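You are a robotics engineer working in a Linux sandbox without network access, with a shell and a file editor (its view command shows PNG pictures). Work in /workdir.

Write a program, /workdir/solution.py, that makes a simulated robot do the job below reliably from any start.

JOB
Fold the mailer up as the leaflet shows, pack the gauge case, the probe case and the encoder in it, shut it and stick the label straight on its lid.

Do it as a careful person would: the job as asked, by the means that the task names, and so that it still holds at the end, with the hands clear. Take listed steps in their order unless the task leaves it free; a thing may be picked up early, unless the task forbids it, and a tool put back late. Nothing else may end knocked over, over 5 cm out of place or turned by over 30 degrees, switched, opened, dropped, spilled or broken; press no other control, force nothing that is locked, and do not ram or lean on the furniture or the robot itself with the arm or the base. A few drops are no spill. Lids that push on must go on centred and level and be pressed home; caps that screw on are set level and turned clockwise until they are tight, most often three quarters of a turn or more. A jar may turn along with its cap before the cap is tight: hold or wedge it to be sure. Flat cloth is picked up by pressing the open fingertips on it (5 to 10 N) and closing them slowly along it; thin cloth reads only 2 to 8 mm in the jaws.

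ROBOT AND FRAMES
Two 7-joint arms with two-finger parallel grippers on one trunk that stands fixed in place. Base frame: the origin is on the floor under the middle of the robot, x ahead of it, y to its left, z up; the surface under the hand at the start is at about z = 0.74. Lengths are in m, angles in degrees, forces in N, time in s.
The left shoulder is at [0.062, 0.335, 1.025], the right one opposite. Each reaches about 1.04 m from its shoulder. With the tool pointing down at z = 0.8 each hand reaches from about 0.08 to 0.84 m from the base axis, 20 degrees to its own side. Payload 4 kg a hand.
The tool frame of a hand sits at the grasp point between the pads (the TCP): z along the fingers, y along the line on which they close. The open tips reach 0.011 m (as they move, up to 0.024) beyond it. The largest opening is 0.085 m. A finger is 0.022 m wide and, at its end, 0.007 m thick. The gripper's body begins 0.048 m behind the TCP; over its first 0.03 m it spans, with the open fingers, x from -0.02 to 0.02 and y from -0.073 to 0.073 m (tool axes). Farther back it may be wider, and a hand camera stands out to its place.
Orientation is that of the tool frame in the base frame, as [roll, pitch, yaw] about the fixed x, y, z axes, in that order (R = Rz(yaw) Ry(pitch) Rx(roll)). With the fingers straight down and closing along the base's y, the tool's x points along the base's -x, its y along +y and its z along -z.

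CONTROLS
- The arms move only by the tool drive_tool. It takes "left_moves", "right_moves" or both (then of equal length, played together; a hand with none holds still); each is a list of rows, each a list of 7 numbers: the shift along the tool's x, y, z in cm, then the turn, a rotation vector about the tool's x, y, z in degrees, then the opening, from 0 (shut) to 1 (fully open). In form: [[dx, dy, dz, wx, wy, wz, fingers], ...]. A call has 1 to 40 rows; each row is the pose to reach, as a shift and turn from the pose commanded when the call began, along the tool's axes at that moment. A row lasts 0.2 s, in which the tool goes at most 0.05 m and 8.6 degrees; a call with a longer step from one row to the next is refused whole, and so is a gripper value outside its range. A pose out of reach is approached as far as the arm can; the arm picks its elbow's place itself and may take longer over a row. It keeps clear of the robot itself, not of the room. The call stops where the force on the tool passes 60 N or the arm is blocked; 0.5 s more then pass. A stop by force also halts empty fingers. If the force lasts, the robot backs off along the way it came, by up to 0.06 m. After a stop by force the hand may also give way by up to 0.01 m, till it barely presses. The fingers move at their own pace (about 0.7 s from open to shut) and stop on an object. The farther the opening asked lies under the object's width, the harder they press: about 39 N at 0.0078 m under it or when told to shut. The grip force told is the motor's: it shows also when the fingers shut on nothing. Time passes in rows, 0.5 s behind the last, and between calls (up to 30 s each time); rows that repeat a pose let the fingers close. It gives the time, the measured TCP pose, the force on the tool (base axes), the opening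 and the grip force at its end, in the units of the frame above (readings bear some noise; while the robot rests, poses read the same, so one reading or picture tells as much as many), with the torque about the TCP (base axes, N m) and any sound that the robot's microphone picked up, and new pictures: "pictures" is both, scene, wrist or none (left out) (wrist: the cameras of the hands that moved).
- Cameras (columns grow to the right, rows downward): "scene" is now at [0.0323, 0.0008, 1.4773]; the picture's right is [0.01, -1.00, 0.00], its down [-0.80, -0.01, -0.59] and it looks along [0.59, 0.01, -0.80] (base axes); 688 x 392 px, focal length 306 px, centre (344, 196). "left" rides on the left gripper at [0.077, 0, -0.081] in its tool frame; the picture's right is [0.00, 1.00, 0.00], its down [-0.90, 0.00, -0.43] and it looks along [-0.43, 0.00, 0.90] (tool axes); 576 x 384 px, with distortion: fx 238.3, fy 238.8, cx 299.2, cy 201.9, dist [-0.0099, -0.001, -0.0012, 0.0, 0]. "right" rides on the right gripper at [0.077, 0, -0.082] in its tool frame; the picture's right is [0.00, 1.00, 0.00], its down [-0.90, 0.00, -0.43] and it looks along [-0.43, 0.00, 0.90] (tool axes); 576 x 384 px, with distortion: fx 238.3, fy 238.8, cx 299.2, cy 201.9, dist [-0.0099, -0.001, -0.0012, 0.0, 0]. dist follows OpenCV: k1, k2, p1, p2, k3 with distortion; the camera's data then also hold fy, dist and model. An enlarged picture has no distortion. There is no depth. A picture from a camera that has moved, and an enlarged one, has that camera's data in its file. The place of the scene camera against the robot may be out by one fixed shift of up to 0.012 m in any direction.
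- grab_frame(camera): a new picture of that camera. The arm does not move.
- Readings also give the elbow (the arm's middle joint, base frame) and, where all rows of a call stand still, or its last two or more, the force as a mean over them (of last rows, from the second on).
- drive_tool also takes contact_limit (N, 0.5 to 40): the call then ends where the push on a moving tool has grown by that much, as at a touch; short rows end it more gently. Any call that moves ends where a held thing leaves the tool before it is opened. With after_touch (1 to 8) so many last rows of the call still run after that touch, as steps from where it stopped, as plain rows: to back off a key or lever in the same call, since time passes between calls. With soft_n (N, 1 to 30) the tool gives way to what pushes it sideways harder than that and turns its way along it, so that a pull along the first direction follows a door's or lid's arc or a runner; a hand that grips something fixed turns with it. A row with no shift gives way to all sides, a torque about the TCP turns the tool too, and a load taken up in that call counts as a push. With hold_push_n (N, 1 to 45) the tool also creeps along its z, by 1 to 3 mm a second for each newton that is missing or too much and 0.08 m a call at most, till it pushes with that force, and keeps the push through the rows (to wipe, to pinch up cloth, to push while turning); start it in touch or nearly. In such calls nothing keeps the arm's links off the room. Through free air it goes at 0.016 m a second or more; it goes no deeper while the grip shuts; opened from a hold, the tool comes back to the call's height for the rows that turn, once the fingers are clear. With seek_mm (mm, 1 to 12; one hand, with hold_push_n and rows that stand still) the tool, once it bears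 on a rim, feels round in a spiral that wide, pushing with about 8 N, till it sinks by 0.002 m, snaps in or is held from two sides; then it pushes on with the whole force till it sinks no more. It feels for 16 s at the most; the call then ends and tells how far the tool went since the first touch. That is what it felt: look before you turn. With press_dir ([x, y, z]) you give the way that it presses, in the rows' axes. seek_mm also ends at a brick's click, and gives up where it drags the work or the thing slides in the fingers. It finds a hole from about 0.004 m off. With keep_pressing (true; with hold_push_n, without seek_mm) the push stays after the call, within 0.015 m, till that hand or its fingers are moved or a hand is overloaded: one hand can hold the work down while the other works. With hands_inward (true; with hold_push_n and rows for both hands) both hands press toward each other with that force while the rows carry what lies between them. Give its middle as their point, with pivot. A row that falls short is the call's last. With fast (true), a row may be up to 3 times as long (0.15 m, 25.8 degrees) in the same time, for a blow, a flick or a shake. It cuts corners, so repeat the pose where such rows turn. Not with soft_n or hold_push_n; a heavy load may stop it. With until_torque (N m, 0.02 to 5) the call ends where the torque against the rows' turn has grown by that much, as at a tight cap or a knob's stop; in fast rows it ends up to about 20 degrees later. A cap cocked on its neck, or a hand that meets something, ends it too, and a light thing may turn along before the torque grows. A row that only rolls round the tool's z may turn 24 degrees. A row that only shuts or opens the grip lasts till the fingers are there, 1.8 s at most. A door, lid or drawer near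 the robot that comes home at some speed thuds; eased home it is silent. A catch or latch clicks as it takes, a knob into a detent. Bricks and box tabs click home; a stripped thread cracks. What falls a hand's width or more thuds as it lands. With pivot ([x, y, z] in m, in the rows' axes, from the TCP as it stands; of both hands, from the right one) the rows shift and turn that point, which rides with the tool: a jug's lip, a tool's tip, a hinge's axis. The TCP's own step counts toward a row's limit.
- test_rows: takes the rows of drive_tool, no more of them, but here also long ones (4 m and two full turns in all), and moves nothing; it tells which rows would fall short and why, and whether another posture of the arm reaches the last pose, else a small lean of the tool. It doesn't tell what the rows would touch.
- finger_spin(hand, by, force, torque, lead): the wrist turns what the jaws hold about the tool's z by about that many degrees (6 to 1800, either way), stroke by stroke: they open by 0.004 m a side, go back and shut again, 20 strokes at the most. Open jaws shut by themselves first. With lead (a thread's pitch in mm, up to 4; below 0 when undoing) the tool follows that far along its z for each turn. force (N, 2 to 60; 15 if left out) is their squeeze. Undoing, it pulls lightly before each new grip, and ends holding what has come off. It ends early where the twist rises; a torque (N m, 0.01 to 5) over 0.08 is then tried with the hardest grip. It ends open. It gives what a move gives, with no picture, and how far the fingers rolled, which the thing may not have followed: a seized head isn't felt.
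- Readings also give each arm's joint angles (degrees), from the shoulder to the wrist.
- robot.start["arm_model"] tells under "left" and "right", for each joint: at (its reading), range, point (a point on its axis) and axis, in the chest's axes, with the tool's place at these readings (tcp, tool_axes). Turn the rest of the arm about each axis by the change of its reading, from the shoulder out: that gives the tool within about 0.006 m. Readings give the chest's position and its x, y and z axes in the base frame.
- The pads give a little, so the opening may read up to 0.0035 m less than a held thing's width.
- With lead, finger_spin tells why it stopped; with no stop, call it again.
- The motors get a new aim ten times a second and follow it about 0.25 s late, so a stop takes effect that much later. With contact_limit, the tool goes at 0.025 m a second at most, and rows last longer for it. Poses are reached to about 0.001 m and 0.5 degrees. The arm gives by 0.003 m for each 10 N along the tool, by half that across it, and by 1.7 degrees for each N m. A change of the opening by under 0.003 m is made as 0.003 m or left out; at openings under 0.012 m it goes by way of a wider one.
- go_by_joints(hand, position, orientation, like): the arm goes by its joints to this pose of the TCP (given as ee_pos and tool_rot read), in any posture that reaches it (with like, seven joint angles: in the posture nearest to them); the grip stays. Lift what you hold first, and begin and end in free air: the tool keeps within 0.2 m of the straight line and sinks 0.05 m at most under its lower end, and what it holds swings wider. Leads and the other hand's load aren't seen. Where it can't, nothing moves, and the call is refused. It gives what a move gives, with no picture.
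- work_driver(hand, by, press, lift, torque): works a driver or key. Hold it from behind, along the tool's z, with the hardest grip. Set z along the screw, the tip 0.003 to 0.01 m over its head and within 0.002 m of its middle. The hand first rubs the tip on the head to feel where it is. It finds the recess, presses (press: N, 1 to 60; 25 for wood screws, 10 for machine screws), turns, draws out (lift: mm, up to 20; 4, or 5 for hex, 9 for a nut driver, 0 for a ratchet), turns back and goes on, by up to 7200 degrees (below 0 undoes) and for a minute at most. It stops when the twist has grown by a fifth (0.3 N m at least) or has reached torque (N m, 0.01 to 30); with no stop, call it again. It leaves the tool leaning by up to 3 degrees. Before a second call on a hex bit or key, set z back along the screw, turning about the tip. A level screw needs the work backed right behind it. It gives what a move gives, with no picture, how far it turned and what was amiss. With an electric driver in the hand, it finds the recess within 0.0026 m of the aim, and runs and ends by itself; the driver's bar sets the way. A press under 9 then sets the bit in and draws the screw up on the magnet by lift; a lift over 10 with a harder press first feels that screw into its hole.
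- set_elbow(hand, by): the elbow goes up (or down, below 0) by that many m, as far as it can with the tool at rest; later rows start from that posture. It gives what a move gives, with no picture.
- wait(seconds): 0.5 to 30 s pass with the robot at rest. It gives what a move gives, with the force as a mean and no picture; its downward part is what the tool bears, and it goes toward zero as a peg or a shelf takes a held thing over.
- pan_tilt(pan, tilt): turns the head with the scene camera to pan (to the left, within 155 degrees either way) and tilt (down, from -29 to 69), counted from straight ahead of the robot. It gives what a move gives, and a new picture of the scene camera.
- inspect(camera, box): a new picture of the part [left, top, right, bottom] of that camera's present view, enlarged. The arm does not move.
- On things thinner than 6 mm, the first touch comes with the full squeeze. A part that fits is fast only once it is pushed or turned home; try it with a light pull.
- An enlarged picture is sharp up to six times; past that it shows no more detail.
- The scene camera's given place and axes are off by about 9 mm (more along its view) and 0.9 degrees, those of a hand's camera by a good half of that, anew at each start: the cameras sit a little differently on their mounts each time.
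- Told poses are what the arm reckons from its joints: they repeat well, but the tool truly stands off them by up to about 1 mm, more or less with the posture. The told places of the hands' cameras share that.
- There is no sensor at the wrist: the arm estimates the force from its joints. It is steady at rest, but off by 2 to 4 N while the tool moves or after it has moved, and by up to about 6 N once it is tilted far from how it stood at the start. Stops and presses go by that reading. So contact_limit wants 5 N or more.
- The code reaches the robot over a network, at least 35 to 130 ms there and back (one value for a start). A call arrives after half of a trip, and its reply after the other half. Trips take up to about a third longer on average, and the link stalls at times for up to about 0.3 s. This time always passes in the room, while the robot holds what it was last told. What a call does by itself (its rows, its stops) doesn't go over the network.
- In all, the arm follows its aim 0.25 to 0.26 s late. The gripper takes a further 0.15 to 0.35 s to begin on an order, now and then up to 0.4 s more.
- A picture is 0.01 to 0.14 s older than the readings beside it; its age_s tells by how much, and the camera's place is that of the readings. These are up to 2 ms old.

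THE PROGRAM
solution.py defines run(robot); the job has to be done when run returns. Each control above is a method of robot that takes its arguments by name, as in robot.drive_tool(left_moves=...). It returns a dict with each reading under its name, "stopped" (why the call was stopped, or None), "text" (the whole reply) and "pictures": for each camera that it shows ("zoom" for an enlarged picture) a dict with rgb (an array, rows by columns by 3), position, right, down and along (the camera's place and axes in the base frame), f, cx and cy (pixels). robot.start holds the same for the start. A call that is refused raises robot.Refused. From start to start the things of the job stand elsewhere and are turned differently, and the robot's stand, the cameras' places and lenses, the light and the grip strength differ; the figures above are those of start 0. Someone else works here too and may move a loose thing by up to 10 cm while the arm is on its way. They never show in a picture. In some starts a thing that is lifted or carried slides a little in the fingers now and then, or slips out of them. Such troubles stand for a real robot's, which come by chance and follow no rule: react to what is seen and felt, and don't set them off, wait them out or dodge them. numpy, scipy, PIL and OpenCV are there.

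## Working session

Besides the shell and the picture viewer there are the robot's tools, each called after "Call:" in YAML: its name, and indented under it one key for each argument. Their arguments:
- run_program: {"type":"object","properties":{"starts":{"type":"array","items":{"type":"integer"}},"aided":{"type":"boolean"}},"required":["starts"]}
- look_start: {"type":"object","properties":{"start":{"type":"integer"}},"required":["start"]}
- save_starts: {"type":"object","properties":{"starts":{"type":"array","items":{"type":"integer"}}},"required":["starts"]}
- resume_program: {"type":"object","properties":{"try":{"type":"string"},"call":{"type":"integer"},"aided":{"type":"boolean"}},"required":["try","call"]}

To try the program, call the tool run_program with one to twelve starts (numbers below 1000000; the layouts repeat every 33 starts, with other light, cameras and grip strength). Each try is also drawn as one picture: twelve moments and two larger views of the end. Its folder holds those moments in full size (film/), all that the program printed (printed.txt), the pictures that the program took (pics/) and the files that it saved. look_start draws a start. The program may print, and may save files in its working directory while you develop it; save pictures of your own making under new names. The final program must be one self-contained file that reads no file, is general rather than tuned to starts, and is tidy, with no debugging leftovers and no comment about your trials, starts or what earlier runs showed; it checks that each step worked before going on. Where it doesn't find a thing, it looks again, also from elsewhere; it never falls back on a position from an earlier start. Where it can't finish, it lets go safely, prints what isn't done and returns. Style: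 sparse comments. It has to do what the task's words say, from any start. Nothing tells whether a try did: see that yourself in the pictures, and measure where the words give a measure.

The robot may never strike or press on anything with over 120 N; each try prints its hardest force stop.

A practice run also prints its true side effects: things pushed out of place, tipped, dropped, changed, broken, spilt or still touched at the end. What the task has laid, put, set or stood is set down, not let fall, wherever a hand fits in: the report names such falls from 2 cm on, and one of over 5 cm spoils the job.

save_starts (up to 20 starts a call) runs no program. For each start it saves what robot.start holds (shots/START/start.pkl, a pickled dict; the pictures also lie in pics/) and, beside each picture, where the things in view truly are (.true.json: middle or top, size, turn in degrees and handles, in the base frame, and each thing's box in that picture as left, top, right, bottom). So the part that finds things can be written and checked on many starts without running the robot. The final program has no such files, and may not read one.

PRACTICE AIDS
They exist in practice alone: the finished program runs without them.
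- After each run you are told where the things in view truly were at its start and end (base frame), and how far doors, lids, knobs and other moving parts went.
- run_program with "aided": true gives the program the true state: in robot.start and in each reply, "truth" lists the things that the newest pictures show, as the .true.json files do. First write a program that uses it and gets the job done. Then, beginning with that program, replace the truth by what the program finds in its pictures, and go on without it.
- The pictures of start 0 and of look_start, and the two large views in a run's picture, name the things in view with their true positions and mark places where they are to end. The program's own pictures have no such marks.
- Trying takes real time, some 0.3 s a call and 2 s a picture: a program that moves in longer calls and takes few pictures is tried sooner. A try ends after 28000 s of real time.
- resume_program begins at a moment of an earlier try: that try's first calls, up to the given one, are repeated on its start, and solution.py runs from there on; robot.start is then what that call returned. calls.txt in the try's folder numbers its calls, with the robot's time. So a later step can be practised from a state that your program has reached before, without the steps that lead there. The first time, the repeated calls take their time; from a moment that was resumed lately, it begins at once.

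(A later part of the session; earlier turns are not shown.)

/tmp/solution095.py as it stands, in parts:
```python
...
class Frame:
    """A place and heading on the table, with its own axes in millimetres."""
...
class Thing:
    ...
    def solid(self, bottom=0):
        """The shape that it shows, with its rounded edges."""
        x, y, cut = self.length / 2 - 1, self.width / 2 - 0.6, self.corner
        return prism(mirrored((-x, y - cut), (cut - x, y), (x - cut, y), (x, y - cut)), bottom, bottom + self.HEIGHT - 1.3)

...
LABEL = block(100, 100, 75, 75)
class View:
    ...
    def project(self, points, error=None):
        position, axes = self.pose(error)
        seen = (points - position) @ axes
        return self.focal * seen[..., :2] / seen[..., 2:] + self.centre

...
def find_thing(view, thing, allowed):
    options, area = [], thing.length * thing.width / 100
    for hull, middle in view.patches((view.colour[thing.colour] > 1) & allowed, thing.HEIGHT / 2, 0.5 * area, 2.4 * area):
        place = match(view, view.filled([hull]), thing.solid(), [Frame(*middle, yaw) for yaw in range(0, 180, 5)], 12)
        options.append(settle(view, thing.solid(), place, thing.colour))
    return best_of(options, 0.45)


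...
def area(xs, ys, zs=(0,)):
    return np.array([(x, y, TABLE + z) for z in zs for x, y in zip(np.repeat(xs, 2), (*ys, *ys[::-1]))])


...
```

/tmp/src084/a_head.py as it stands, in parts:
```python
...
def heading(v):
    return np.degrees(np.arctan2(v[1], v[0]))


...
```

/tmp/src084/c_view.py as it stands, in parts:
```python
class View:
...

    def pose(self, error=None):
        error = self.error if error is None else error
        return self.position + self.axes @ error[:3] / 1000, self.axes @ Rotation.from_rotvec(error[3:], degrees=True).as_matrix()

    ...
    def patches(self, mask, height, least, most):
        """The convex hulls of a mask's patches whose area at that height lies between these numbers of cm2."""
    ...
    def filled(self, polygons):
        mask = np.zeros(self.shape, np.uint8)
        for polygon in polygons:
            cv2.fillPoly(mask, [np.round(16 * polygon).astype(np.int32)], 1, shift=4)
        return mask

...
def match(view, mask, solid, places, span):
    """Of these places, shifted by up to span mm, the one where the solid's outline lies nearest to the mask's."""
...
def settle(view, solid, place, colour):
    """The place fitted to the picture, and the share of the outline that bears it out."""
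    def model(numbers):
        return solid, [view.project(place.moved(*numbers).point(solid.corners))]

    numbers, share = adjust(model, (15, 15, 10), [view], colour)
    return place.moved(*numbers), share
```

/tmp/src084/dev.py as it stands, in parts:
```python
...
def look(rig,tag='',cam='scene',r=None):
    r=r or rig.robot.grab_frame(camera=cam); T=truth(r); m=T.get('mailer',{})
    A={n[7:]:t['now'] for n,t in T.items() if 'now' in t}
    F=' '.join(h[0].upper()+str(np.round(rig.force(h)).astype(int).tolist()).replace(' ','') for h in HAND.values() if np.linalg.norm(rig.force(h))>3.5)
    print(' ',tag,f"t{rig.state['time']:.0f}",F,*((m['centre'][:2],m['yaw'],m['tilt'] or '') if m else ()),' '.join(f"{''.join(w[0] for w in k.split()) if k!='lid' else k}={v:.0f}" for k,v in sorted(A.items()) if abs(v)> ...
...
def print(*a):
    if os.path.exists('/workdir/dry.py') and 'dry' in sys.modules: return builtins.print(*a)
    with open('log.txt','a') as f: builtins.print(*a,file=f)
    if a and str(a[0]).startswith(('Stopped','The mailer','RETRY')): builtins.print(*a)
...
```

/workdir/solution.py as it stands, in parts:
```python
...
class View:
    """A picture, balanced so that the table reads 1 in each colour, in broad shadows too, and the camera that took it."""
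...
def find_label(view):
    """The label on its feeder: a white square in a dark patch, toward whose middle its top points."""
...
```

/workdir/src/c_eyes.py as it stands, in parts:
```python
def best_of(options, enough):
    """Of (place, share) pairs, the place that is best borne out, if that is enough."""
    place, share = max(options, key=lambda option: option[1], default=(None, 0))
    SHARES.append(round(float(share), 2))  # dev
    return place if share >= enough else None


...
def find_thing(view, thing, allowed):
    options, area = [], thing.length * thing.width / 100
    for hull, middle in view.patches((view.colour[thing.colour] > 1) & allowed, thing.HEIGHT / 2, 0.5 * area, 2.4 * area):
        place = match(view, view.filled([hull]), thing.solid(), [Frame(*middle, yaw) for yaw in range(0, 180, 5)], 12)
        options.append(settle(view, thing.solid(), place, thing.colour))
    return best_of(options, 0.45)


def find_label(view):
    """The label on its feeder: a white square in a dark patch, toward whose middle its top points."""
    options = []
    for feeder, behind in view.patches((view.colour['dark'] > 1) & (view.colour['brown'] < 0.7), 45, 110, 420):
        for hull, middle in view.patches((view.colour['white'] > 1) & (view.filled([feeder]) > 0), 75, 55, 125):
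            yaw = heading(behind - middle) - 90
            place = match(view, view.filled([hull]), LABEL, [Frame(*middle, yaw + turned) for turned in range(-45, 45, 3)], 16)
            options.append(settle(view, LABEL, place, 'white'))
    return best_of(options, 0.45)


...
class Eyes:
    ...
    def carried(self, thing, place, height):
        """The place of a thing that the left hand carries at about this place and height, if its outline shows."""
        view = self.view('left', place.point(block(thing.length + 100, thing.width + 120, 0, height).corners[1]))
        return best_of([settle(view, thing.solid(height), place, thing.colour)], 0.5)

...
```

```bash
cd /workdir; cat > /tmp/marg2.py <<'E'
import sys, json, cv2, glob, pickle, numpy as np
sys.path.insert(0,'/workdir')
import solution as S
from PIL import Image
from multiprocessing import Pool
cv2.setNumThreads(1)
def load(p):
    j=json.load(open(p+'.json')); j['rgb']=np.array(Image.open(p+'.png').convert('RGB')); return j
seen={}
for d in sorted(glob.glob('/workdir/runs/*_start*')):
    if int(d.split('/')[-1][:3])<65: continue
    for f in sorted(glob.glob(d+'/pics/*_zoom.json')):
        j=json.load(open(f))
        if j['position'][2]>1.4 and j['cx']<100 and 650<j['f']<1100:
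            seen[int(d.split('start')[-1])]=f[:-5]; break
DK=(0.6,0.7,0.85,1,1.2,1.5,1.8); WH=(0.7,0.8,0.9,1.1,1.25,1.4)
S.best_of=lambda options,enough: max([o[1] for o in options],default=0)
def one(item):
    s,f=item
    v=S.View(load(f),np.zeros(6)); r=[]
    for name,G in (('dark',DK),('white',WH)):
        base=v.colour[name].copy()
        for g in G:
            v.colour[name]=base*g; r.append(S.find_label(v))
        v.colour[name]=base
    return r
if __name__=='__main__':
    print(len(seen))
    with Pool(2) as p: R=np.array(p.map(one,sorted(seen.items())))
    print(DK,WH); print('fail',(R<0.45).sum(0)); print('<.7 ',(R<0.7).sum(0)); print('med',np.median(R,0).round(2)); print('min',R.min(0).round(2))
    for (s,f),r in zip(sorted(seen.items()),R):
        if r[2:5].min()<0.45 or r[9:11].min()<0.45: print(s,r.round(2))
E
time python3 /tmp/marg2.py; cat src/mk.sh; sed -n 128,150p src/c_model.py
```

```text
128
(0.6, 0.7, 0.85, 1, 1.2, 1.5, 1.8) (0.7, 0.8, 0.9, 1.1, 1.25, 1.4)
fail [126  39   9  10   9  63  95   9   9   9  11  53 115]
<.7  [128  82  71  71  75  96 112  68  68  70  73  94 127]
med [0.   0.55 0.65 0.67 0.66 0.47 0.   0.69 0.69 0.68 0.65 0.5  0.  ]
min [0. 0. 0. 0. 0. 0. 0. 0. 0. 0. 0. 0. 0.]
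14 [0.   0.57 0.   0.   0.   0.   0.   0.   0.   0.   0.   0.   0.  ]
20 [0.   0.48 0.   0.   0.   0.   0.   0.   0.   0.   0.   0.   0.  ]
53 [0. 0. 0. 0. 0. 0. 0. 0. 0. 0. 0. 0. 0.]
212 [0.   0.51 0.   0.   0.   0.   0.   0.   0.   0.   0.   0.   0.  ]
218 [0.   0.   0.   0.   0.   0.   0.01 0.   0.   0.   0.   0.   0.  ]
227 [0.   0.44 0.46 0.44 0.46 0.46 0.   0.49 0.49 0.48 0.44 0.44 0.07]
245 [0.   0.93 0.   0.   0.   0.   0.   0.   0.   0.   0.   0.   0.  ]
251 [0.   0.63 0.   0.   0.   0.   0.   0.   0.   0.   0.   0.   0.  ]
317 [0.   0.91 0.   0.   0.   0.   0.   0.   0.   0.   0.   0.   0.  ]
337 [0.   0.46 0.49 0.46 0.46 0.   0.   0.46 0.46 0.46 0.28 0.49 0.  ]
344 [0. 0. 0. 0. 0. 0. 0. 0. 0. 0. 0. 0. 0.]
#!/bin/bash
# mk.sh [final | extra.py] : build solution.py (with logging unless final)
cd /workdir/src
A="a_head.py b_arm.py c_model.py c_view.py c_eyes.py"; B="cc_arrange.py d_fold.py f_pack.py e_label.py g_run.py"
if [ "$1" = final ]; then cat $A $B | grep -v '# dev$' > /workdir/solution.py; else cat $A dev.py $B "$@" > /workdir/solution.py; fi
python3 -m py_compile /workdir/solution.py


class Thing:
    """One of the three things to pack: its colour and size, and its place and tilt in the mailer."""

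    HEIGHT = 17.0

    def __init__(self, name, colour, length, width, corner, slot, tilt):
        self.name, self.colour, self.slot, self.tilt = name, colour, slot, tilt
        self.length, self.width, self.corner = length, width, corner

    def solid(self, bottom=0):
        """The shape that it shows, with its rounded edges."""
        x, y, cut = self.length / 2 - 1, self.width / 2 - 0.6, self.corner
        return prism(mirrored((-x, y - cut), (cut - x, y), (x - cut, y), (x, y - cut)), bottom, bottom + self.HEIGHT - 1.3)

    def outline(self, place, margin=0):
        return place.point(rectangle(self.length + 2 * margin, self.width + 2 * margin))


THINGS = (Thing('gauge case', 'brown', 90, 50, 1.5, slot=-58, tilt=20),
          Thing('probe case', 'blue', 100, 36, 1.5, slot=66, tilt=-20),
          Thing('encoder', 'black', 60, 40, 5, slot=7, tilt=0))
real	0m54.880s
user	1m38.811s
sys	0m1.448s
```

```bash
cd /workdir; python3 - <<'E'
import sys; sys.path.insert(0,'/tmp')
import marg2, cv2, numpy as np
ims=[]
for s in (14,20,53,212,218,227,245,251,317,337,344,348):
    im=cv2.resize(cv2.imread(marg2.seen[s]+'.png'),(400,228),interpolation=cv2.INTER_AREA)
    cv2.putText(im,str(s),(4,18),0,.6,(0,0,255),2); ims.append(im)
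cv2.imwrite('/tmp/m.png',np.vstack([np.hstack(ims[i:i+3]) for i in range(0,12,3)]))
E
sed -n 25,75p runs/097_start344/calls.txt | tr '\n' ';'
```

```text
25 48.5 s grab_frame;26 48.7 s inspect;27 52.2 s drive_tool;28 52.2 s grab_frame;29 52.4 s inspect;30 55.0 s drive_tool;31 61.4 s inspect;32 61.6 s inspect;33 61.7 s inspect;34 64.3 s drive_tool;35 72.7 s go_by_joints;36 74.3 s drive_tool;37 74.3 s grab_frame;38 74.5 s inspect;39 78.1 s drive_tool;40 78.2 s inspect;41 79.0 s inspect;42 83.2 s drive_tool;43 84.6 s drive_tool;44 85.3 s drive_tool;45 86.1 s drive_tool;46 87.5 s drive_tool;47 89.0 s drive_tool;48 91.6 s drive_tool;49 91.7 s inspect;50 92.7 s inspect;51 96.1 s drive_tool;52 97.4 s drive_tool;53 98.2 s drive_tool;54 99.0 s drive_tool;55 100.5 s drive_tool;56 102.0 s drive_tool;57 104.5 s drive_tool;58 104.6 s inspect;59 105.6 s inspect;60 108.4 s drive_tool;61 110.2 s go_by_joints;62 112.3 s drive_tool;63 113.7 s drive_tool;64 114.5 s drive_tool;65 115.2 s drive_tool;66 121.4 s drive_tool;67 123.0 s drive_tool;68 125.9 s drive_tool;69 125.9 s inspect;70 126.9 s inspect;71 130.6 s drive_tool;72 131.9 s drive_tool;73 132.7 s drive_tool;74 133.4 s drive_tool;75 149.6 s drive_tool;
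```

View /tmp/m.png

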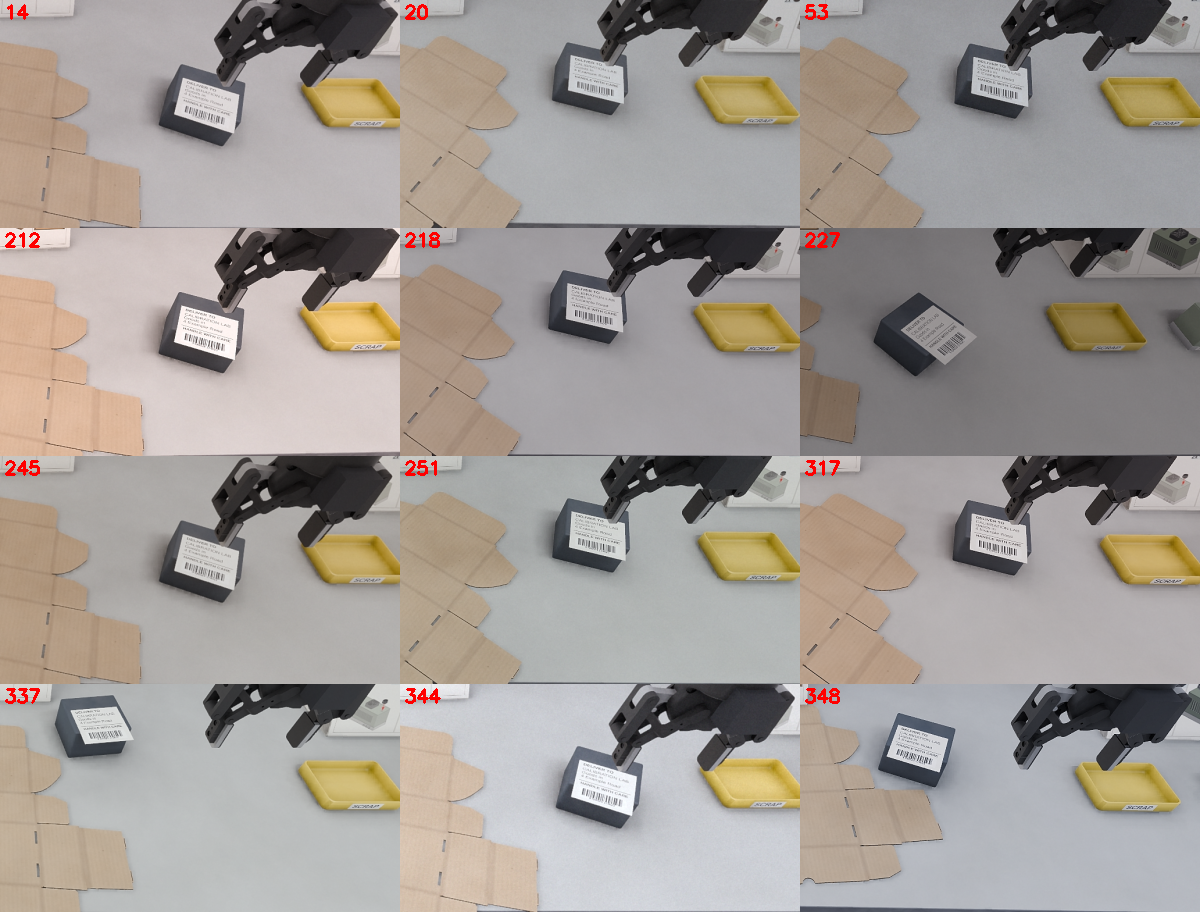

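```bash
cd /workdir/src; cat a_head.py | head -40; python3 - <<'E'
import sys; sys.path.insert(0,'/tmp'); from sub import sub
sub('c_view.py','''    def pose(self, error=None):''','''    def readings(self):
        """The same view with its colours read more and less strictly, since the light changes how they look."""
        for gain in (1, 0.85, 1.17, 1.45):
            view = copy(self)
            view.colour = {name: gain * amount for name, amount in self.colour.items()}
            yield view

    def pose(self, error=None):''')
sub('c_eyes.py','''    for hull, middle in view.patches((view.colour[thing.colour] > 1) & allowed, thing.HEIGHT / 2, 0.5 * area, 2.4 * area):
        place = match(view, view.filled([hull]), thing.solid(), [Frame(*middle, yaw) for yaw in range(0, 180, 5)], 12)
        options.append(settle(view, thing.solid(), place, thing.colour))
    return best_of(options, 0.45)
''','''    for read in view.readings():
        for hull, middle in view.patches((read.colour[thing.colour] > 1) & allowed, thing.HEIGHT / 2, 0.5 * area, 2.4 * area):
            place = match(view, view.filled([hull]), thing.solid(), [Frame(*middle, yaw) for yaw in range(0, 180, 5)], 12)
            options.append(settle(read, thing.solid(), place, thing.colour))
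    return best_of(options, 0.5)
''')
sub('c_eyes.py','''    for feeder, behind in view.patches((view.colour['dark'] > 1) & (view.colour['brown'] < 0.7), 45, 110, 420):
        for hull, middle in view.patches((view.colour['white'] > 1) & (view.filled([feeder]) > 0), 75, 55, 125):
            yaw = heading(behind - middle) - 90
            place = match(view, view.filled([hull]), LABEL, [Frame(*middle, yaw + turned) for turned in range(-45, 45, 3)], 16)
            options.append(settle(view, LABEL, place, 'white'))
    return best_of(options, 0.45)
''','''    for read in view.readings():
        for feeder, behind in view.patches((read.colour['dark'] > 1) & (view.colour['brown'] < 0.7), 45, 110, 420):
            for hull, middle in view.patches((view.colour['white'] > 1) & (view.filled([feeder]) > 0), 75, 55, 125):
                places = [Frame(*middle, heading(behind - middle) + turned) for turned in range(-135, -45, 3)]
                options.append(settle(view, LABEL, match(view, view.filled([hull]), LABEL, places, 16), 'white'))
        if found := best_of(options, 0.4):
            return found
    return None
''')
sub('c_eyes.py','''best_of([settle(view, thing.solid(height), place, thing.colour)], 0.5)''','''best_of([settle(read, thing.solid(height), place, thing.colour) for read in view.readings()], 0.5)''')
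E
grep -n "import" a_head.py; grep -n "stopped\|STOP" b_arm.py dev.py
```

```text
"""Fold a roll-end mailer, pack three things in it, shut it and label it.

Base-frame lengths are in metres. Lengths in the mailer's own frame are in millimetres:
X to its right, Y toward its lid, Z up from the table.
"""
import re
from collections import defaultdict
from contextlib import suppress

import cv2
import numpy as np
from scipy.optimize import least_squares
from scipy.spatial import cKDTree
from scipy.spatial.transform import Rotation

TABLE = 0.74
TIP = 24.0
X, Y, Z = np.eye(3)
HAND = {-1: 'left', 1: 'right'}
ENDS = {-1: 'front', 1: 'back'}


class Failed(Exception):
    """A step that could not be completed."""


def sin(degrees):
    return np.sin(np.radians(degrees))


def cos(degrees):
    return np.cos(np.radians(degrees))


def unit(v):
    return np.asarray(v, float) / np.linalg.norm(v)


def wrap(degrees, period=360):
    return (degrees + period / 2) % period - period / 2
6:import re
7:from collections import defaultdict
8:from contextlib import suppress
10:import cv2
11:import numpy as np
12:from scipy.optimize import least_squares
13:from scipy.spatial import cKDTree
14:from scipy.spatial.transform import Rotation
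b_arm.py:134:        """Play {hand: poses} together; returns why the motion was stopped, or None."""
b_arm.py:147:            stopped = self.call('drive_tool', **options)['stopped']
b_arm.py:148:            slipped = stopped and 'left the tool' in stopped and re.search(r'row (\d+)', stopped)
b_arm.py:152:            if stopped:
b_arm.py:153:                TRACE(self, hand, stopped, self.aimed[hand])  # dev
b_arm.py:155:            if stopped and not slipped:
b_arm.py:156:                return stopped
b_arm.py:264:            stopped = self.go(hand, *path, step=0.045)
b_arm.py:266:            if not stopped and misses[-1] < tolerance:
b_arm.py:269:            if stopped and 'blocked' not in stopped:
b_arm.py:273:            path = path[np.argmin(misses) if stopped else -1:]
b_arm.py:274:        raise Failed(f'the {hand} arm did not get through ({stopped})')
```

View /workdir/runs/097_start344/film.png

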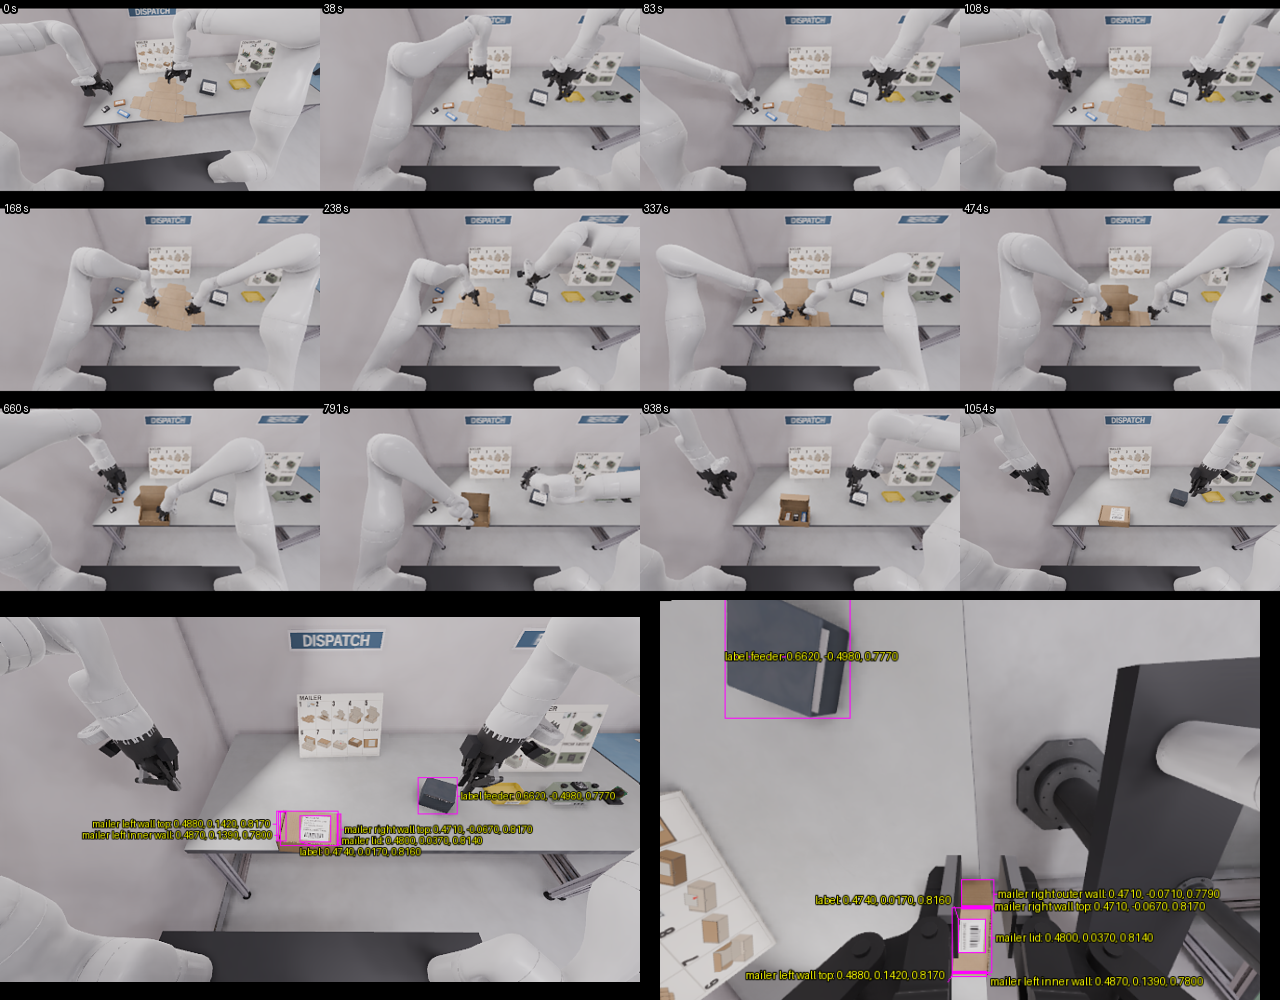

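```bash
cd /workdir/src; sed -i 's/^from contextlib import suppress$/from contextlib import suppress\nfrom copy import copy/' a_head.py; ./mk.sh final; cd ..; cat > /tmp/marg3.py <<'E'
import sys; sys.path.insert(0,'/tmp')
from marg import *
import time
last=[]
def bo(options,enough):
    p,s=max(options,key=lambda o:o[1],default=(None,0)); last.append(s); return p if s>=enough else None
S.best_of=bo
def one(item):
    s,f=item
    v=S.View(load(f),np.zeros(6)); out=[]
    allowed=v.filled([v.project(S.area((0.45,0.95),(-0.05,0.65)))])>0
    t0=time.process_time()
    for t in S.THINGS:
        a=allowed if t.name=='encoder' else v.filled([v.project(S.area((0.33,0.95),(-0.05,0.65)))])>0
        p=S.find_thing(v,t,a); out.append((last[-1],*(p.origin[:2] if p else (0,0))))
    return s,out,time.process_time()-t0
if __name__=='__main__':
    with Pool(2) as p: R=p.map(one,sorted(seen.items()))
    sh=np.array([[o[0] for o in r[1]] for r in R]); print(len(R),'min',sh.min(0).round(2),'p5',np.percentile(sh,5,axis=0).round(2),'time',max(r[2] for r in R))
    for r in R:
        if min(o[0] for o in r[1])<0.66: print(r[0],np.round(r[1],2).tolist())
E
python3 /tmp/marg3.py; cat src/dev.py | head -60; src/mk.sh
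```

```text
130 min [0.54 0.56 0.  ] p5 [0.82 0.87 0.7 ] time 1.2965781320000005
25 [[1.0, 0.53, 0.44], [1.0, 0.58, 0.28], [0.0, 0.0, 0.0]]
57 [[0.54, 0.51, 0.53], [0.85, 0.39, 0.47], [0.69, 0.53, 0.38]]
210 [[0.86, 0.93, 0.4], [0.56, 0.66, 0.34], [0.7, 0.68, 0.44]]
223 [[0.97, 0.55, 0.48], [0.91, 0.6, 0.32], [0.0, 0.0, 0.0]]
def TRACE(rig, hand, what, pose=None):
    print('   >', hand[0], what.replace('the commanded pose','|').split('; |')[0].replace('the force on the tool changed by as much as was asked','CONTACT') if isinstance(what,str) else what, '' if pose is None else (np.round(1000*(rig.measured(hand)[0]-pose[0])).tolist(), np.round(rig.force(hand)).tolist()))
def truth(r): return {t['name']:t for t in r.get('truth',[])}
def project0(pic,P):
    d=np.asarray(P,float)-pic['position']; z=d@pic['along']
    return np.stack([pic['cx']+pic['f']*(d@pic['right'])/z, pic['cy']+pic['f']*(d@pic['down'])/z],-1)
def box_from_truth(r, old=None):
    T=truth(r)
    if 'mailer' not in T: return old
    m=T['mailer']; a=m['yaw']
    P={'mailer front wall':(0,-66.4),'mailer back wall':(0,66.4),'mailer left outer wall':(-108.4,0),'mailer right outer wall':(108.4,0)}
    for n,s in (('left',-1),('right',1)):
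        o=T.get(f'mailer {n} outer wall')
        if o and abs(o['now'])<3: P[f'mailer {n} wall top']=(s*183.4,0); P[f'mailer {n} inner wall']=(s*190.1,0)
    P={k:v for k,v in P.items() if k in T}
    A=np.array(list(P.values())+[(0,0)])/1000; Q=np.array([T[k]['pivot'][:2] for k in P]+[m['centre'][:2]])
    fit=least_squares(lambda v:np.r_[(A@turn(Z,v[2])[:2,:2].T+v[:2]-Q).ravel(),(v[2]-a)*.001],[*m['centre'][:2],a]).x
    return Frame(*fit)
def look(rig,tag='',cam='scene',r=None):
    r=r or rig.robot.grab_frame(camera=cam); T=truth(r); m=T.get('mailer',{})
    A={n[7:]:t['now'] for n,t in T.items() if 'now' in t}
    F=' '.join(h[0].upper()+str(np.round(rig.force(h)).astype(int).tolist()).replace(' ','') for h in HAND.values() if np.linalg.norm(rig.force(h))>3.5)
    print(' ',tag,f"t{rig.state['time']:.0f}",F,*((m['centre'][:2],m['yaw'],m['tilt'] or '') if m else ()),' '.join(f"{''.join(w[0] for w in k.split()) if k!='lid' else k}={v:.0f}" for k,v in sorted(A.items()) if abs(v)>1.5 and not ((k.endswith('ear') and 83<v<92.5) or ('wall' in k and 87.5<v<92.5)))); return r
def qs(rig): print('   q',*[f"{h[0]}{np.round(rig.state[h+'_joint angles']).astype(int).tolist()} ey{rig.state[h+'_elbow'][1]:.2f}" for h in HAND.values()])
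SHOTS=[]
def zoom(rig,B,tag='',size=260,c=(0,30,70)):
    r=look(rig,tag); pic=r['pictures']['scene']; u,v=project0(pic,B.point(c)); w=size*pic['f']/900
    z=rig.robot.inspect(camera='scene',box=[int(u-w),int(v-w*.57),int(u+w),int(v+w*.57)])['pictures']['zoom']['rgb'].copy()
    cv2.putText(z,str(tag),(5,22),0,0.7,(255,0,0),2); SHOTS.append(z)
    n=len(SHOTS); im=np.zeros((392*((n+2)//3),688*3,3),np.uint8)
    for i,t in enumerate(SHOTS): im[392*(i//3):392*(i//3)+t.shape[0],688*(i%3):688*(i%3)+t.shape[1]]=t[:392,:688]
    cv2.imwrite('shots.png',cv2.resize(im,None,fx=.7,fy=.7,interpolation=cv2.INTER_AREA)[...,::-1]); return r
def tipnow(rig,B,h): p,R=rig.measured(h); return B.local(p+R[:,2]*tip_reach(rig.gap(h))/1000).round(1).tolist()


def peek(rig,B,cam,c,size,tag=''):
    pic=rig.robot.grab_frame(camera=cam)['pictures'][cam]; P=B.point(c); u,v=project0(pic,P); w=size/1000*pic['f']/((P-pic['position'])@pic['along'])
    H,W=pic['rgb'].shape[:2]; h=w*H/W; u=np.clip(u,w,W-w); v=np.clip(v,h,H-h)
    z=rig.robot.inspect(camera=cam,box=[int(u-w),int(v-h),int(u+w),int(v+h)])['pictures']['zoom']['rgb'].copy()
    cv2.putText(z,str(tag),(5,22),0,0.7,(255,0,0),2); SHOTS.append(z)
    n=len(SHOTS); im=np.zeros((392*((n+2)//3),688*min(n,3),3),np.uint8)
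    for i,t in enumerate(SHOTS): im[392*(i//3):392*(i//3)+t.shape[0],688*(i%3):688*(i%3)+t.shape[1]]=t[:392,:688]
    cv2.imwrite('shots.png',cv2.resize(im,None,fx=.7,fy=.7,interpolation=cv2.INTER_AREA)[...,::-1])
def lab(rig,tag,B=None):
    r=rig.robot.grab_frame(camera='scene'); t=truth(r).get('label')
    print(' ',tag,'g',round(rig.gap('right'),1),np.round(rig.force('right')@B.axes).astype(int).tolist(),np.round(tipnow(rig,B,'right')).astype(int).tolist(),t and (B.local(t['centre']).round().astype(int).tolist(),round(t['yaw']-B.yaw),t['tilt'],t['foot_top_z']))
import pickle,sys
DATA=[]; LAST={}
def caller(skip=('around','view','search','track','note','step','<lambda>','find','blank','SAVE','CHECK','caller')):
    f=sys._getframe(1)
    while f.f_code.co_name in skip: f=f.f_back
    return f.f_code.co_name
def SAVE(eyes,cam,r):
    T=truth(r); LAST.update(T); LAST['r']=r
    st={k:v for k,v in eyes.rig.state.items() if k not in('pictures','text','truth','arm_model')}
    d=dict(tag=caller(),cam=cam,zoom=r['pictures']['zoom'],truth=T,state=st,errors={k:v.copy() for k,v in eyes.errors.items()},folds=dict(eyes.folds),box=eyes.box and (*eyes.box.origin[:2],eyes.box.yaw),edge=eyes.edge)
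    pickle.dump(d,open(f'd{len(DATA):03d}.pkl','wb')); DATA.append(cam)
def off(B,f,per=360): return np.r_[B.local(f.origin)[:2],wrap(f.yaw-B.yaw,per)].round(1).tolist()
def CHECK(eyes):
    B=box_from_truth(LAST['r']); b=eyes.box
```

Call:
run_program:
  starts: [344,348]
  aided: true

```text
start 344: the program ran to its end; ended at 1059 s after 465 calls; force stops 0; side effects: none; picture: runs/098_start344/film.png
truly, at the start (base frame, m): mailer middle [0.543, -0.089, 0.741], turned -104.0 degrees; gauge case middle [0.598, 0.266, 0.748], turned 98.0 degrees; mailer inside top [0.547, -0.09, 0.743], turned -104.0 degrees; probe case middle [0.492, 0.224, 0.748], turned 57.0 degrees; encoder middle [0.547, 0.369, 0.748], turned 132.0 degrees; label middle [0.632, -0.484, 0.815], turned -116.0 degrees; mailer right outer wall middle [0.509, -0.23, 0.741], turned to -0.0 degrees (shut 90.0, open 0.0); mailer right wall top middle [0.499, -0.27, 0.741], turned to 0.0 degrees (shut 90.0, open 0.0); mailer right front ear middle [0.411, -0.195, 0.741], turned to -0.0 degrees (shut 90.0, open 0.0); mailer right back ear middle [0.611, -0.244, 0.741], turned to 0.0 degrees (shut 90.0, open 0.0); mailer front wall middle [0.442, -0.064, 0.741], turned to 0.0 degrees (shut 90.0, open 0.0); mailer back wall middle [0.644, -0.113, 0.741], turned to -0.0 degrees (shut 90.0, open 0.0); mailer right inner wall middle [0.489, -0.309, 0.741], turned to 0.0 degrees (shut 90.0, open 0.0); mailer left inner wall middle [0.597, 0.132, 0.741], turned to 0.0 degrees (shut 90.0, open 0.0); mailer left front ear middle [0.476, 0.067, 0.741], turned to -0.0 degrees (shut 90.0, open 0.0); mailer left wall top middle [0.588, 0.093, 0.741], turned to 0.0 degrees (shut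 90.0, open 0.0)
truly, at the end (base frame, m): label middle [0.473, 0.014, 0.816], turned -92.0 degrees; mailer left wall top middle [0.478, 0.139, 0.817], turned to 89.7 degrees (shut 90.0, open 0.0); mailer left inner wall middle [0.478, 0.135, 0.78], turned to 89.7 degrees (shut 90.0, open 0.0); mailer right wall top middle [0.476, -0.071, 0.817], turned to 87.0 degrees (shut 90.0, open 0.0); label feeder middle [0.662, -0.498, 0.777], turned -116.0 degrees; mailer right outer wall middle [0.476, -0.075, 0.779], turned to 89.6 degrees (shut 90.0, open 0.0); mailer right lid wing middle [0.477, -0.062, 0.786], turned to 92.2 degrees (shut 90.0, open 0.0); mailer right inner wall middle [0.476, -0.067, 0.78], turned to 92.4 degrees (shut 90.0, open 0.0); mailer lid middle [0.478, 0.034, 0.814], turned to 91.0 degrees (shut 90.0, open 0.0)
truly, parts that move: mailer right outer wall turns from 90 (shut) to 0 (open) degrees: -0 at the start, -0 to 90.5 on the way, 89.6 at the end; mailer right wall top turns from 90 (shut) to 0 (open) degrees: 0 at the start, 0 to 89.9 on the way, 87 at the end; mailer right front ear turns from 90 (shut) to 0 (open) degrees: -0 at the start, -78.1 to 171 on the way, 89.6 at the end; mailer right back ear turns from 90 (shut) to 0 (open) degrees: 0 at the start, -78.9 to 165.4 on the way, 89.6 at the end; mailer front wall turns from 90 (shut) to 0 (open) degrees: 0 at the start, -1 to 161.6 on the way, 89.3 at the end; mailer back wall turns from 90 (shut) to 0 (open) degrees: -0 at the start, -0 to 162.2 on the way, 91 at the end; mailer right inner wall turns from 90 (shut) to 0 (open) degrees: 0 at the start, -0.1 to 121.7 on the way, 92.4 at the end; mailer left inner wall turns from 90 (shut) to 0 (open) degrees: 0 at the start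, -0.1 to 125.9 on the way, 89.7 at the end
The mailer is folded, packed, shut and labelled.

start 348: the program ran to its end; ended at 1027 s after 441 calls; force stops 0; side effects: none; picture: runs/098_start348/film.png
truly, at the start (base frame, m): mailer middle [0.609, -0.11, 0.741], turned -86.0 degrees; gauge case middle [0.696, 0.348, 0.748], turned 99.0 degrees; mailer inside top [0.613, -0.11, 0.743], turned -86.0 degrees; probe case middle [0.756, 0.447, 0.748], turned -8.0 degrees; encoder middle [0.745, 0.176, 0.748], turned 91.0 degrees; label middle [0.735, -0.347, 0.815], turned -114.0 degrees; mailer right front ear middle [0.516, -0.252, 0.741], turned to -0.0 degrees (shut 90.0, open 0.0); mailer front wall middle [0.506, -0.117, 0.741], turned to 0.0 degrees (shut 90.0, open 0.0); mailer left inner wall middle [0.593, 0.116, 0.741], turned to 0.0 degrees (shut 90.0, open 0.0); mailer right outer wall middle [0.619, -0.256, 0.741], turned to 0.0 degrees (shut 90.0, open 0.0); mailer right wall top middle [0.622, -0.297, 0.741], turned to 0.0 degrees (shut 90.0, open 0.0); mailer left wall top middle [0.596, 0.076, 0.741], turned to 0.0 degrees (shut 90.0, open 0.0); mailer right inner wall middle [0.625, -0.337, 0.741], turned to 0.0 degrees (shut 90.0, open 0.0); mailer left front ear middle [0.497, 0.017, 0.741], turned to -0.0 degrees (shut 90.0, open 0.0); mailer left outer wall middle [0.599, 0.035, 0.741], turned to 0.0 degrees (shut 90.0, open 0.0); mailer right back ear middle [0.721, -0.238, 0.741], turned to 0.0 degrees (shut 90.0, open 0.0)
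truly, at the end (base frame, m): label middle [0.474, 0.009, 0.816], turned -92.0 degrees; mailer left wall top middle [0.484, 0.137, 0.817], turned to 88.8 degrees (shut 90.0, open 0.0); mailer left outer wall middle [0.484, 0.14, 0.779], turned to 89.6 degrees (shut 90.0, open 0.0); mailer left inner wall middle [0.484, 0.133, 0.78], turned to 90.6 degrees (shut 90.0, open 0.0); mailer right wall top middle [0.477, -0.073, 0.816], turned to 90.4 degrees (shut 90.0, open 0.0); mailer right outer wall middle [0.477, -0.077, 0.779], turned to 89.6 degrees (shut 90.0, open 0.0); mailer right lid wing middle [0.478, -0.065, 0.786], turned to 91.2 degrees (shut 90.0, open 0.0); mailer right inner wall middle [0.477, -0.07, 0.779], turned to 89.1 degrees (shut 90.0, open 0.0); mailer lid middle [0.481, 0.032, 0.814], turned to 91.1 degrees (shut 90.0, open 0.0)
truly, parts that move: mailer right front ear turns from 90 (shut) to 0 (open) degrees: -0 at the start, -77.5 to 169.3 on the way, 89.6 at the end; mailer front wall turns from 90 (shut) to 0 (open) degrees: 0 at the start, -1.3 to 161.4 on the way, 89.4 at the end; mailer left inner wall turns from 90 (shut) to 0 (open) degrees: 0 at the start, -0.1 to 122.9 on the way, 90.6 at the end; mailer right outer wall turns from 90 (shut) to 0 (open) degrees: 0 at the start, 0 to 90.3 on the way, 89.6 at the end; mailer right wall top turns from 90 (shut) to 0 (open) degrees: 0 at the start, 0 to 93.2 on the way, 90.4 at the end; mailer left wall top turns from 90 (shut) to 0 (open) degrees: 0 at the start, -0.4 to 91.8 on the way, 88.8 at the end; mailer right inner wall turns from 90 (shut) to 0 (open) degrees: 0 at the start, -0.1 to 110.3 on the way, 89.1 at the end; mailer left front ear turns from 90 (shut) to 0 (open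) degrees: -0 at the start, -77.5 to 171.3 on the way, 89.6 at the end
The mailer is folded, packed, shut and labelled.
```

```bash
cd /workdir; python3 - <<'E'
import difflib
def rd(d):
    L=[l.split() for l in open(f'runs/{d}/calls.txt') if l[0].isdigit()]
    out=[];t0=0
    for l in L:
        t=float(l[1]); out.append((int(l[0]),l[3],round(t-t0,1),t)); t0=t
    return [o for o in out if o[1] in('drive_tool','go_by_joints','set_elbow','wait')]
a,b=rd('097_start344'),rd('098_start344')
print(len(a),len(b))
n,m=len(a),len(b)
import numpy as np
D=np.zeros((n+1,m+1)); D[:,0]=np.arange(n+1)*1.5; D[0]=np.arange(m+1)*1.5
c=lambda x,y:min(abs(x[2]-y[2]),2.5)+(3 if x[1]!=y[1] else 0)
for i in range(n):
    for j in range(m): D[i+1,j+1]=min(D[i,j]+c(a[i],b[j]),D[i,j+1]+1.5,D[i+1,j]+1.5)
i,j=n,m;o=[]
while i or j:
    if i and j and abs(D[i,j]-D[i-1,j-1]-c(a[i-1],b[j-1]))<1e-9:
        if c(a[i-1],b[j-1])>0.7:o.append((a[i-1],b[j-1]))
        i-=1;j-=1
    elif i and abs(D[i,j]-D[i-1,j]-1.5)<1e-9: o.append((a[i-1],None)); i-=1
    else: o.append((None,b[j-1])); j-=1
for x in o[::-1]: print(x)
E
grep -n ">" runs/098_start344/printed.txt | cut -c1-170 | head -40
```

```text
370 368
((10, 'drive_tool', 3.8, 19.6), (10, 'drive_tool', 2.8, 18.6))
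((11, 'go_by_joints', 4.9, 24.5), (11, 'go_by_joints', 4.2, 22.8))
((16, 'go_by_joints', 4.5, 35.7), (16, 'go_by_joints', 3.5, 33.6))
((42, 'drive_tool', 4.2, 83.2), (42, 'drive_tool', 5.5, 82.2))
(None, (52, 'go_by_joints', 2.5, 98.3))
((52, 'drive_tool', 1.3, 97.4), (53, 'drive_tool', 2.2, 100.5))
(None, (57, 'drive_tool', 6.0, 109.4))
((60, 'drive_tool', 2.8, 108.4), (62, 'drive_tool', 4.5, 119.4))
((61, 'go_by_joints', 1.8, 110.2), None)
((62, 'drive_tool', 2.1, 112.3), None)
((66, 'drive_tool', 6.2, 121.4), (66, 'drive_tool', 15.4, 137.7))
((71, 'drive_tool', 3.7, 130.6), (71, 'drive_tool', 4.4, 148.3))
((75, 'drive_tool', 16.2, 149.6), (75, 'drive_tool', 8.1, 159.3))
((80, 'drive_tool', 4.3, 159.5), (80, 'drive_tool', 5.2, 170.2))
((93, 'drive_tool', 3.2, 184.2), (93, 'drive_tool', 4.0, 195.8))
((94, 'drive_tool', 4.1, 188.3), (94, 'drive_tool', 3.3, 199.1))
((118, 'drive_tool', 3.5, 232.3), (118, 'drive_tool', 4.5, 243.5))
((128, 'drive_tool', 1.9, 257.7), (128, 'drive_tool', 2.6, 270.3))
((139, 'go_by_joints', 6.7, 285.1), (139, 'go_by_joints', 6.0, 297.3))
(None, (146, 'drive_tool', 0.8, 313.8))
((155, 'drive_tool', 3.5, 319.4), (156, 'drive_tool', 2.8, 331.1))
((165, 'go_by_joints', 10.8, 355.2), (166, 'go_by_joints', 13.9, 370.4))
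((169, 'drive_tool', 3.1, 366.8), None)
((172, 'go_by_joints', 2.0, 371.4), None)
((175, 'drive_tool', 4.6, 380.7), (174, 'drive_tool', 5.3, 389.9))
((180, 'drive_tool', 1.9, 388.2), None)
((181, 'go_by_joints', 10.8, 399.0), None)
((182, 'drive_tool', 1.9, 400.9), (179, 'drive_tool', 4.2, 400.2))
((190, 'drive_tool', 2.4, 415.3), (187, 'drive_tool', 3.1, 414.6))
((203, 'drive_tool', 2.4, 450.1), (200, 'drive_tool', 3.1, 451.0))
((204, 'drive_tool', 4.3, 454.4), (201, 'drive_tool', 5.1, 456.1))
((208, 'go_by_joints', 9.5, 470.9), (205, 'go_by_joints', 8.7, 471.8))
((226, 'drive_tool', 0.8, 520.2), None)
((246, 'go_by_joints', 13.3, 561.3), (242, 'go_by_joints', 14.3, 560.9))
(None, (248, 'drive_tool', 2.7, 569.9))
(None, (249, 'go_by_joints', 14.3, 584.2))
((258, 'drive_tool', 3.8, 581.6), (256, 'drive_tool', 3.0, 598.0))
((259, 'go_by_joints', 11.1, 592.7), (257, 'go_by_joints', 9.2, 607.2))
((263, 'drive_tool', 4.7, 610.5), (261, 'drive_tool', 3.5, 623.1))
(None, (262, 'drive_tool', 2.0, 625.1))
(None, (265, 'drive_tool', 1.6, 628.6))
(None, (267, 'drive_tool', 0.8, 630.5))
(None, (269, 'drive_tool', 1.0, 632.6))
((291, 'go_by_joints', 16.2, 676.6), (293, 'go_by_joints', 12.3, 691.3))
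((296, 'drive_tool', 3.1, 688.8), (298, 'drive_tool', 2.3, 702.8))
((308, 'go_by_joints', 11.4, 728.5), (310, 'go_by_joints', 13.6, 744.4))
((316, 'go_by_joints', 8.8, 751.3), (318, 'go_by_joints', 9.6, 767.9))
((321, 'drive_tool', 1.4, 761.8), (323, 'drive_tool', 2.5, 779.5))
((322, 'drive_tool', 1.2, 763.0), None)
((323, 'drive_tool', 0.7, 763.7), None)
((326, 'go_by_joints', 8.2, 775.4), None)
((327, 'drive_tool', 1.9, 777.3), None)
((353, 'drive_tool', 3.4, 838.9), (351, 'drive_tool', 2.6, 845.3))
((398, 'drive_tool', 3.4, 941.5), (399, 'drive_tool', 2.6, 950.3))
((411, 'drive_tool', 6.9, 975.7), (412, 'drive_tool', 6.1, 983.0))
((412, 'drive_tool', 3.7, 979.4), (413, 'drive_tool', 3.0, 986.0))
((413, 'drive_tool', 3.7, 983.1), (415, 'drive_tool', 3.0, 989.0))
```

```bash
cd /workdir; cat > solution.py <<'E'
def run(robot):
    s = robot.start
    print({k: s[k] for k in s if k in ('time', 'stopped') or k.endswith(('ee_pos', 'wrist_force', 'angles'))})
E
```

```text
(no output)
```

Call:
resume_program:
  try: "097_start344"
  call: 169

```text
start 344: the program ran to its end; ended at 367 s after 0 calls; force stops 0; side effects: pk mailer is still touched; picture: runs/099_start344/film.png
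truly, at the start (base frame, m): mailer middle [0.543, -0.089, 0.741], turned -104.0 degrees; gauge case middle [0.598, 0.266, 0.748], turned 98.0 degrees; mailer inside top [0.547, -0.09, 0.743], turned -104.0 degrees; probe case middle [0.492, 0.224, 0.748], turned 57.0 degrees; encoder middle [0.547, 0.369, 0.748], turned 132.0 degrees; label middle [0.632, -0.484, 0.815], turned -116.0 degrees; mailer right outer wall middle [0.509, -0.23, 0.741], turned to -0.0 degrees (shut 90.0, open 0.0); mailer right wall top middle [0.499, -0.27, 0.741], turned to 0.0 degrees (shut 90.0, open 0.0); mailer right front ear middle [0.411, -0.195, 0.741], turned to -0.0 degrees (shut 90.0, open 0.0); mailer right back ear middle [0.611, -0.244, 0.741], turned to 0.0 degrees (shut 90.0, open 0.0); mailer front wall middle [0.442, -0.064, 0.741], turned to 0.0 degrees (shut 90.0, open 0.0); mailer back wall middle [0.644, -0.113, 0.741], turned to -0.0 degrees (shut 90.0, open 0.0); mailer right inner wall middle [0.489, -0.309, 0.741], turned to 0.0 degrees (shut 90.0, open 0.0); mailer left inner wall middle [0.597, 0.132, 0.741], turned to 0.0 degrees (shut 90.0, open 0.0); mailer left front ear middle [0.476, 0.067, 0.741], turned to -0.0 degrees (shut 90.0, open 0.0); mailer left wall top middle [0.588, 0.093, 0.741], turned to 0.0 degrees (shut 90.0, open 0.0)
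truly, at the end (base frame, m): mailer middle [0.485, 0.036, 0.741], turned -92.0 degrees; gauge case middle [0.658, 0.37, 0.748], turned 99.0 degrees; mailer inside top [0.489, 0.036, 0.743], turned -92.0 degrees; probe case middle [0.777, 0.385, 0.748], turned 57.0 degrees; encoder middle [0.556, 0.389, 0.748], turned 133.0 degrees; label middle [0.632, -0.484, 0.815], turned -116.0 degrees; mailer back wall middle [0.557, 0.034, 0.779], turned to 82.3 degrees (shut 90.0, open 0.0); mailer right back ear middle [0.571, -0.095, 0.775], turned to -38.0 degrees (shut 90.0, open 0.0); mailer right outer wall middle [0.48, -0.11, 0.742], turned to 0.1 degrees (shut 90.0, open 0.0); mailer front wall middle [0.41, 0.039, 0.778], turned to 76.0 degrees (shut 90.0, open 0.0); mailer left front ear middle [0.443, 0.143, 0.784], turned to 88.7 degrees (shut 90.0, open 0.0); mailer right wall top middle [0.479, -0.151, 0.742], turned to 0.2 degrees (shut 90.0, open 0.0); mailer right front ear middle [0.387, -0.089, 0.772], turned to -38.6 degrees (shut 90.0, open 0.0); mailer left wall top middle [0.492, 0.223, 0.742], turned to 0.3 degrees (shut 90.0, open 0.0); mailer left outer wall middle [0.49, 0.182, 0.742], turned to 0.1 degrees (shut 90.0, open 0.0); mailer lid middle [0.599, 0.032, 0.869], turned to -27.5 degrees (shut 90.0, open 0.0)
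truly, parts that move: mailer right outer wall turns from 90 (shut) to 0 (open) degrees: -0 at the start, -0 to 1.3 on the way, 0.1 at the end; mailer right wall top turns from 90 (shut) to 0 (open) degrees: 0 at the start, 0 to 0.3 on the way, 0.2 at the end; mailer right front ear turns from 90 (shut) to 0 (open) degrees: -0 at the start, -78.1 to 0.1 on the way, -38.6 at the end; mailer right back ear turns from 90 (shut) to 0 (open) degrees: 0 at the start, -78.8 to 0.1 on the way, -38 at the end; mailer front wall turns from 90 (shut) to 0 (open) degrees: 0 at the start, -1.1 to 161.6 on the way, 76 at the end; mailer back wall turns from 90 (shut) to 0 (open) degrees: -0 at the start, -0 to 162 on the way, 82.3 at the end; mailer right inner wall turns from 90 (shut) to 0 (open) degrees: 0 at the start, -0.1 to 0 on the way, -0.1 at the end; mailer left inner wall turns from 90 (shut) to 0 (open) degrees: 0 at the start, 0 to 0 on the way, -0 at the end
{'stopped': None, 'time': 366.8, 'left_ee_pos': [0.4579, 0.2074, 0.8799], 'left_wrist_force': [-2.7, -0.6, -0.7], 'left_joint angles': [28.6, 27.7, 31.3, 110.8, 142.1, -52.1, 26.8], 'right_ee_pos': [0.5093, -0.0184, 0.7657], 'right_wrist_force': [0.8, -4.5, 26.2], 'right_joint angles': [-7.4, 62.7, -57.9, 101.1, 66.7, 35.4, 98.3]}
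```

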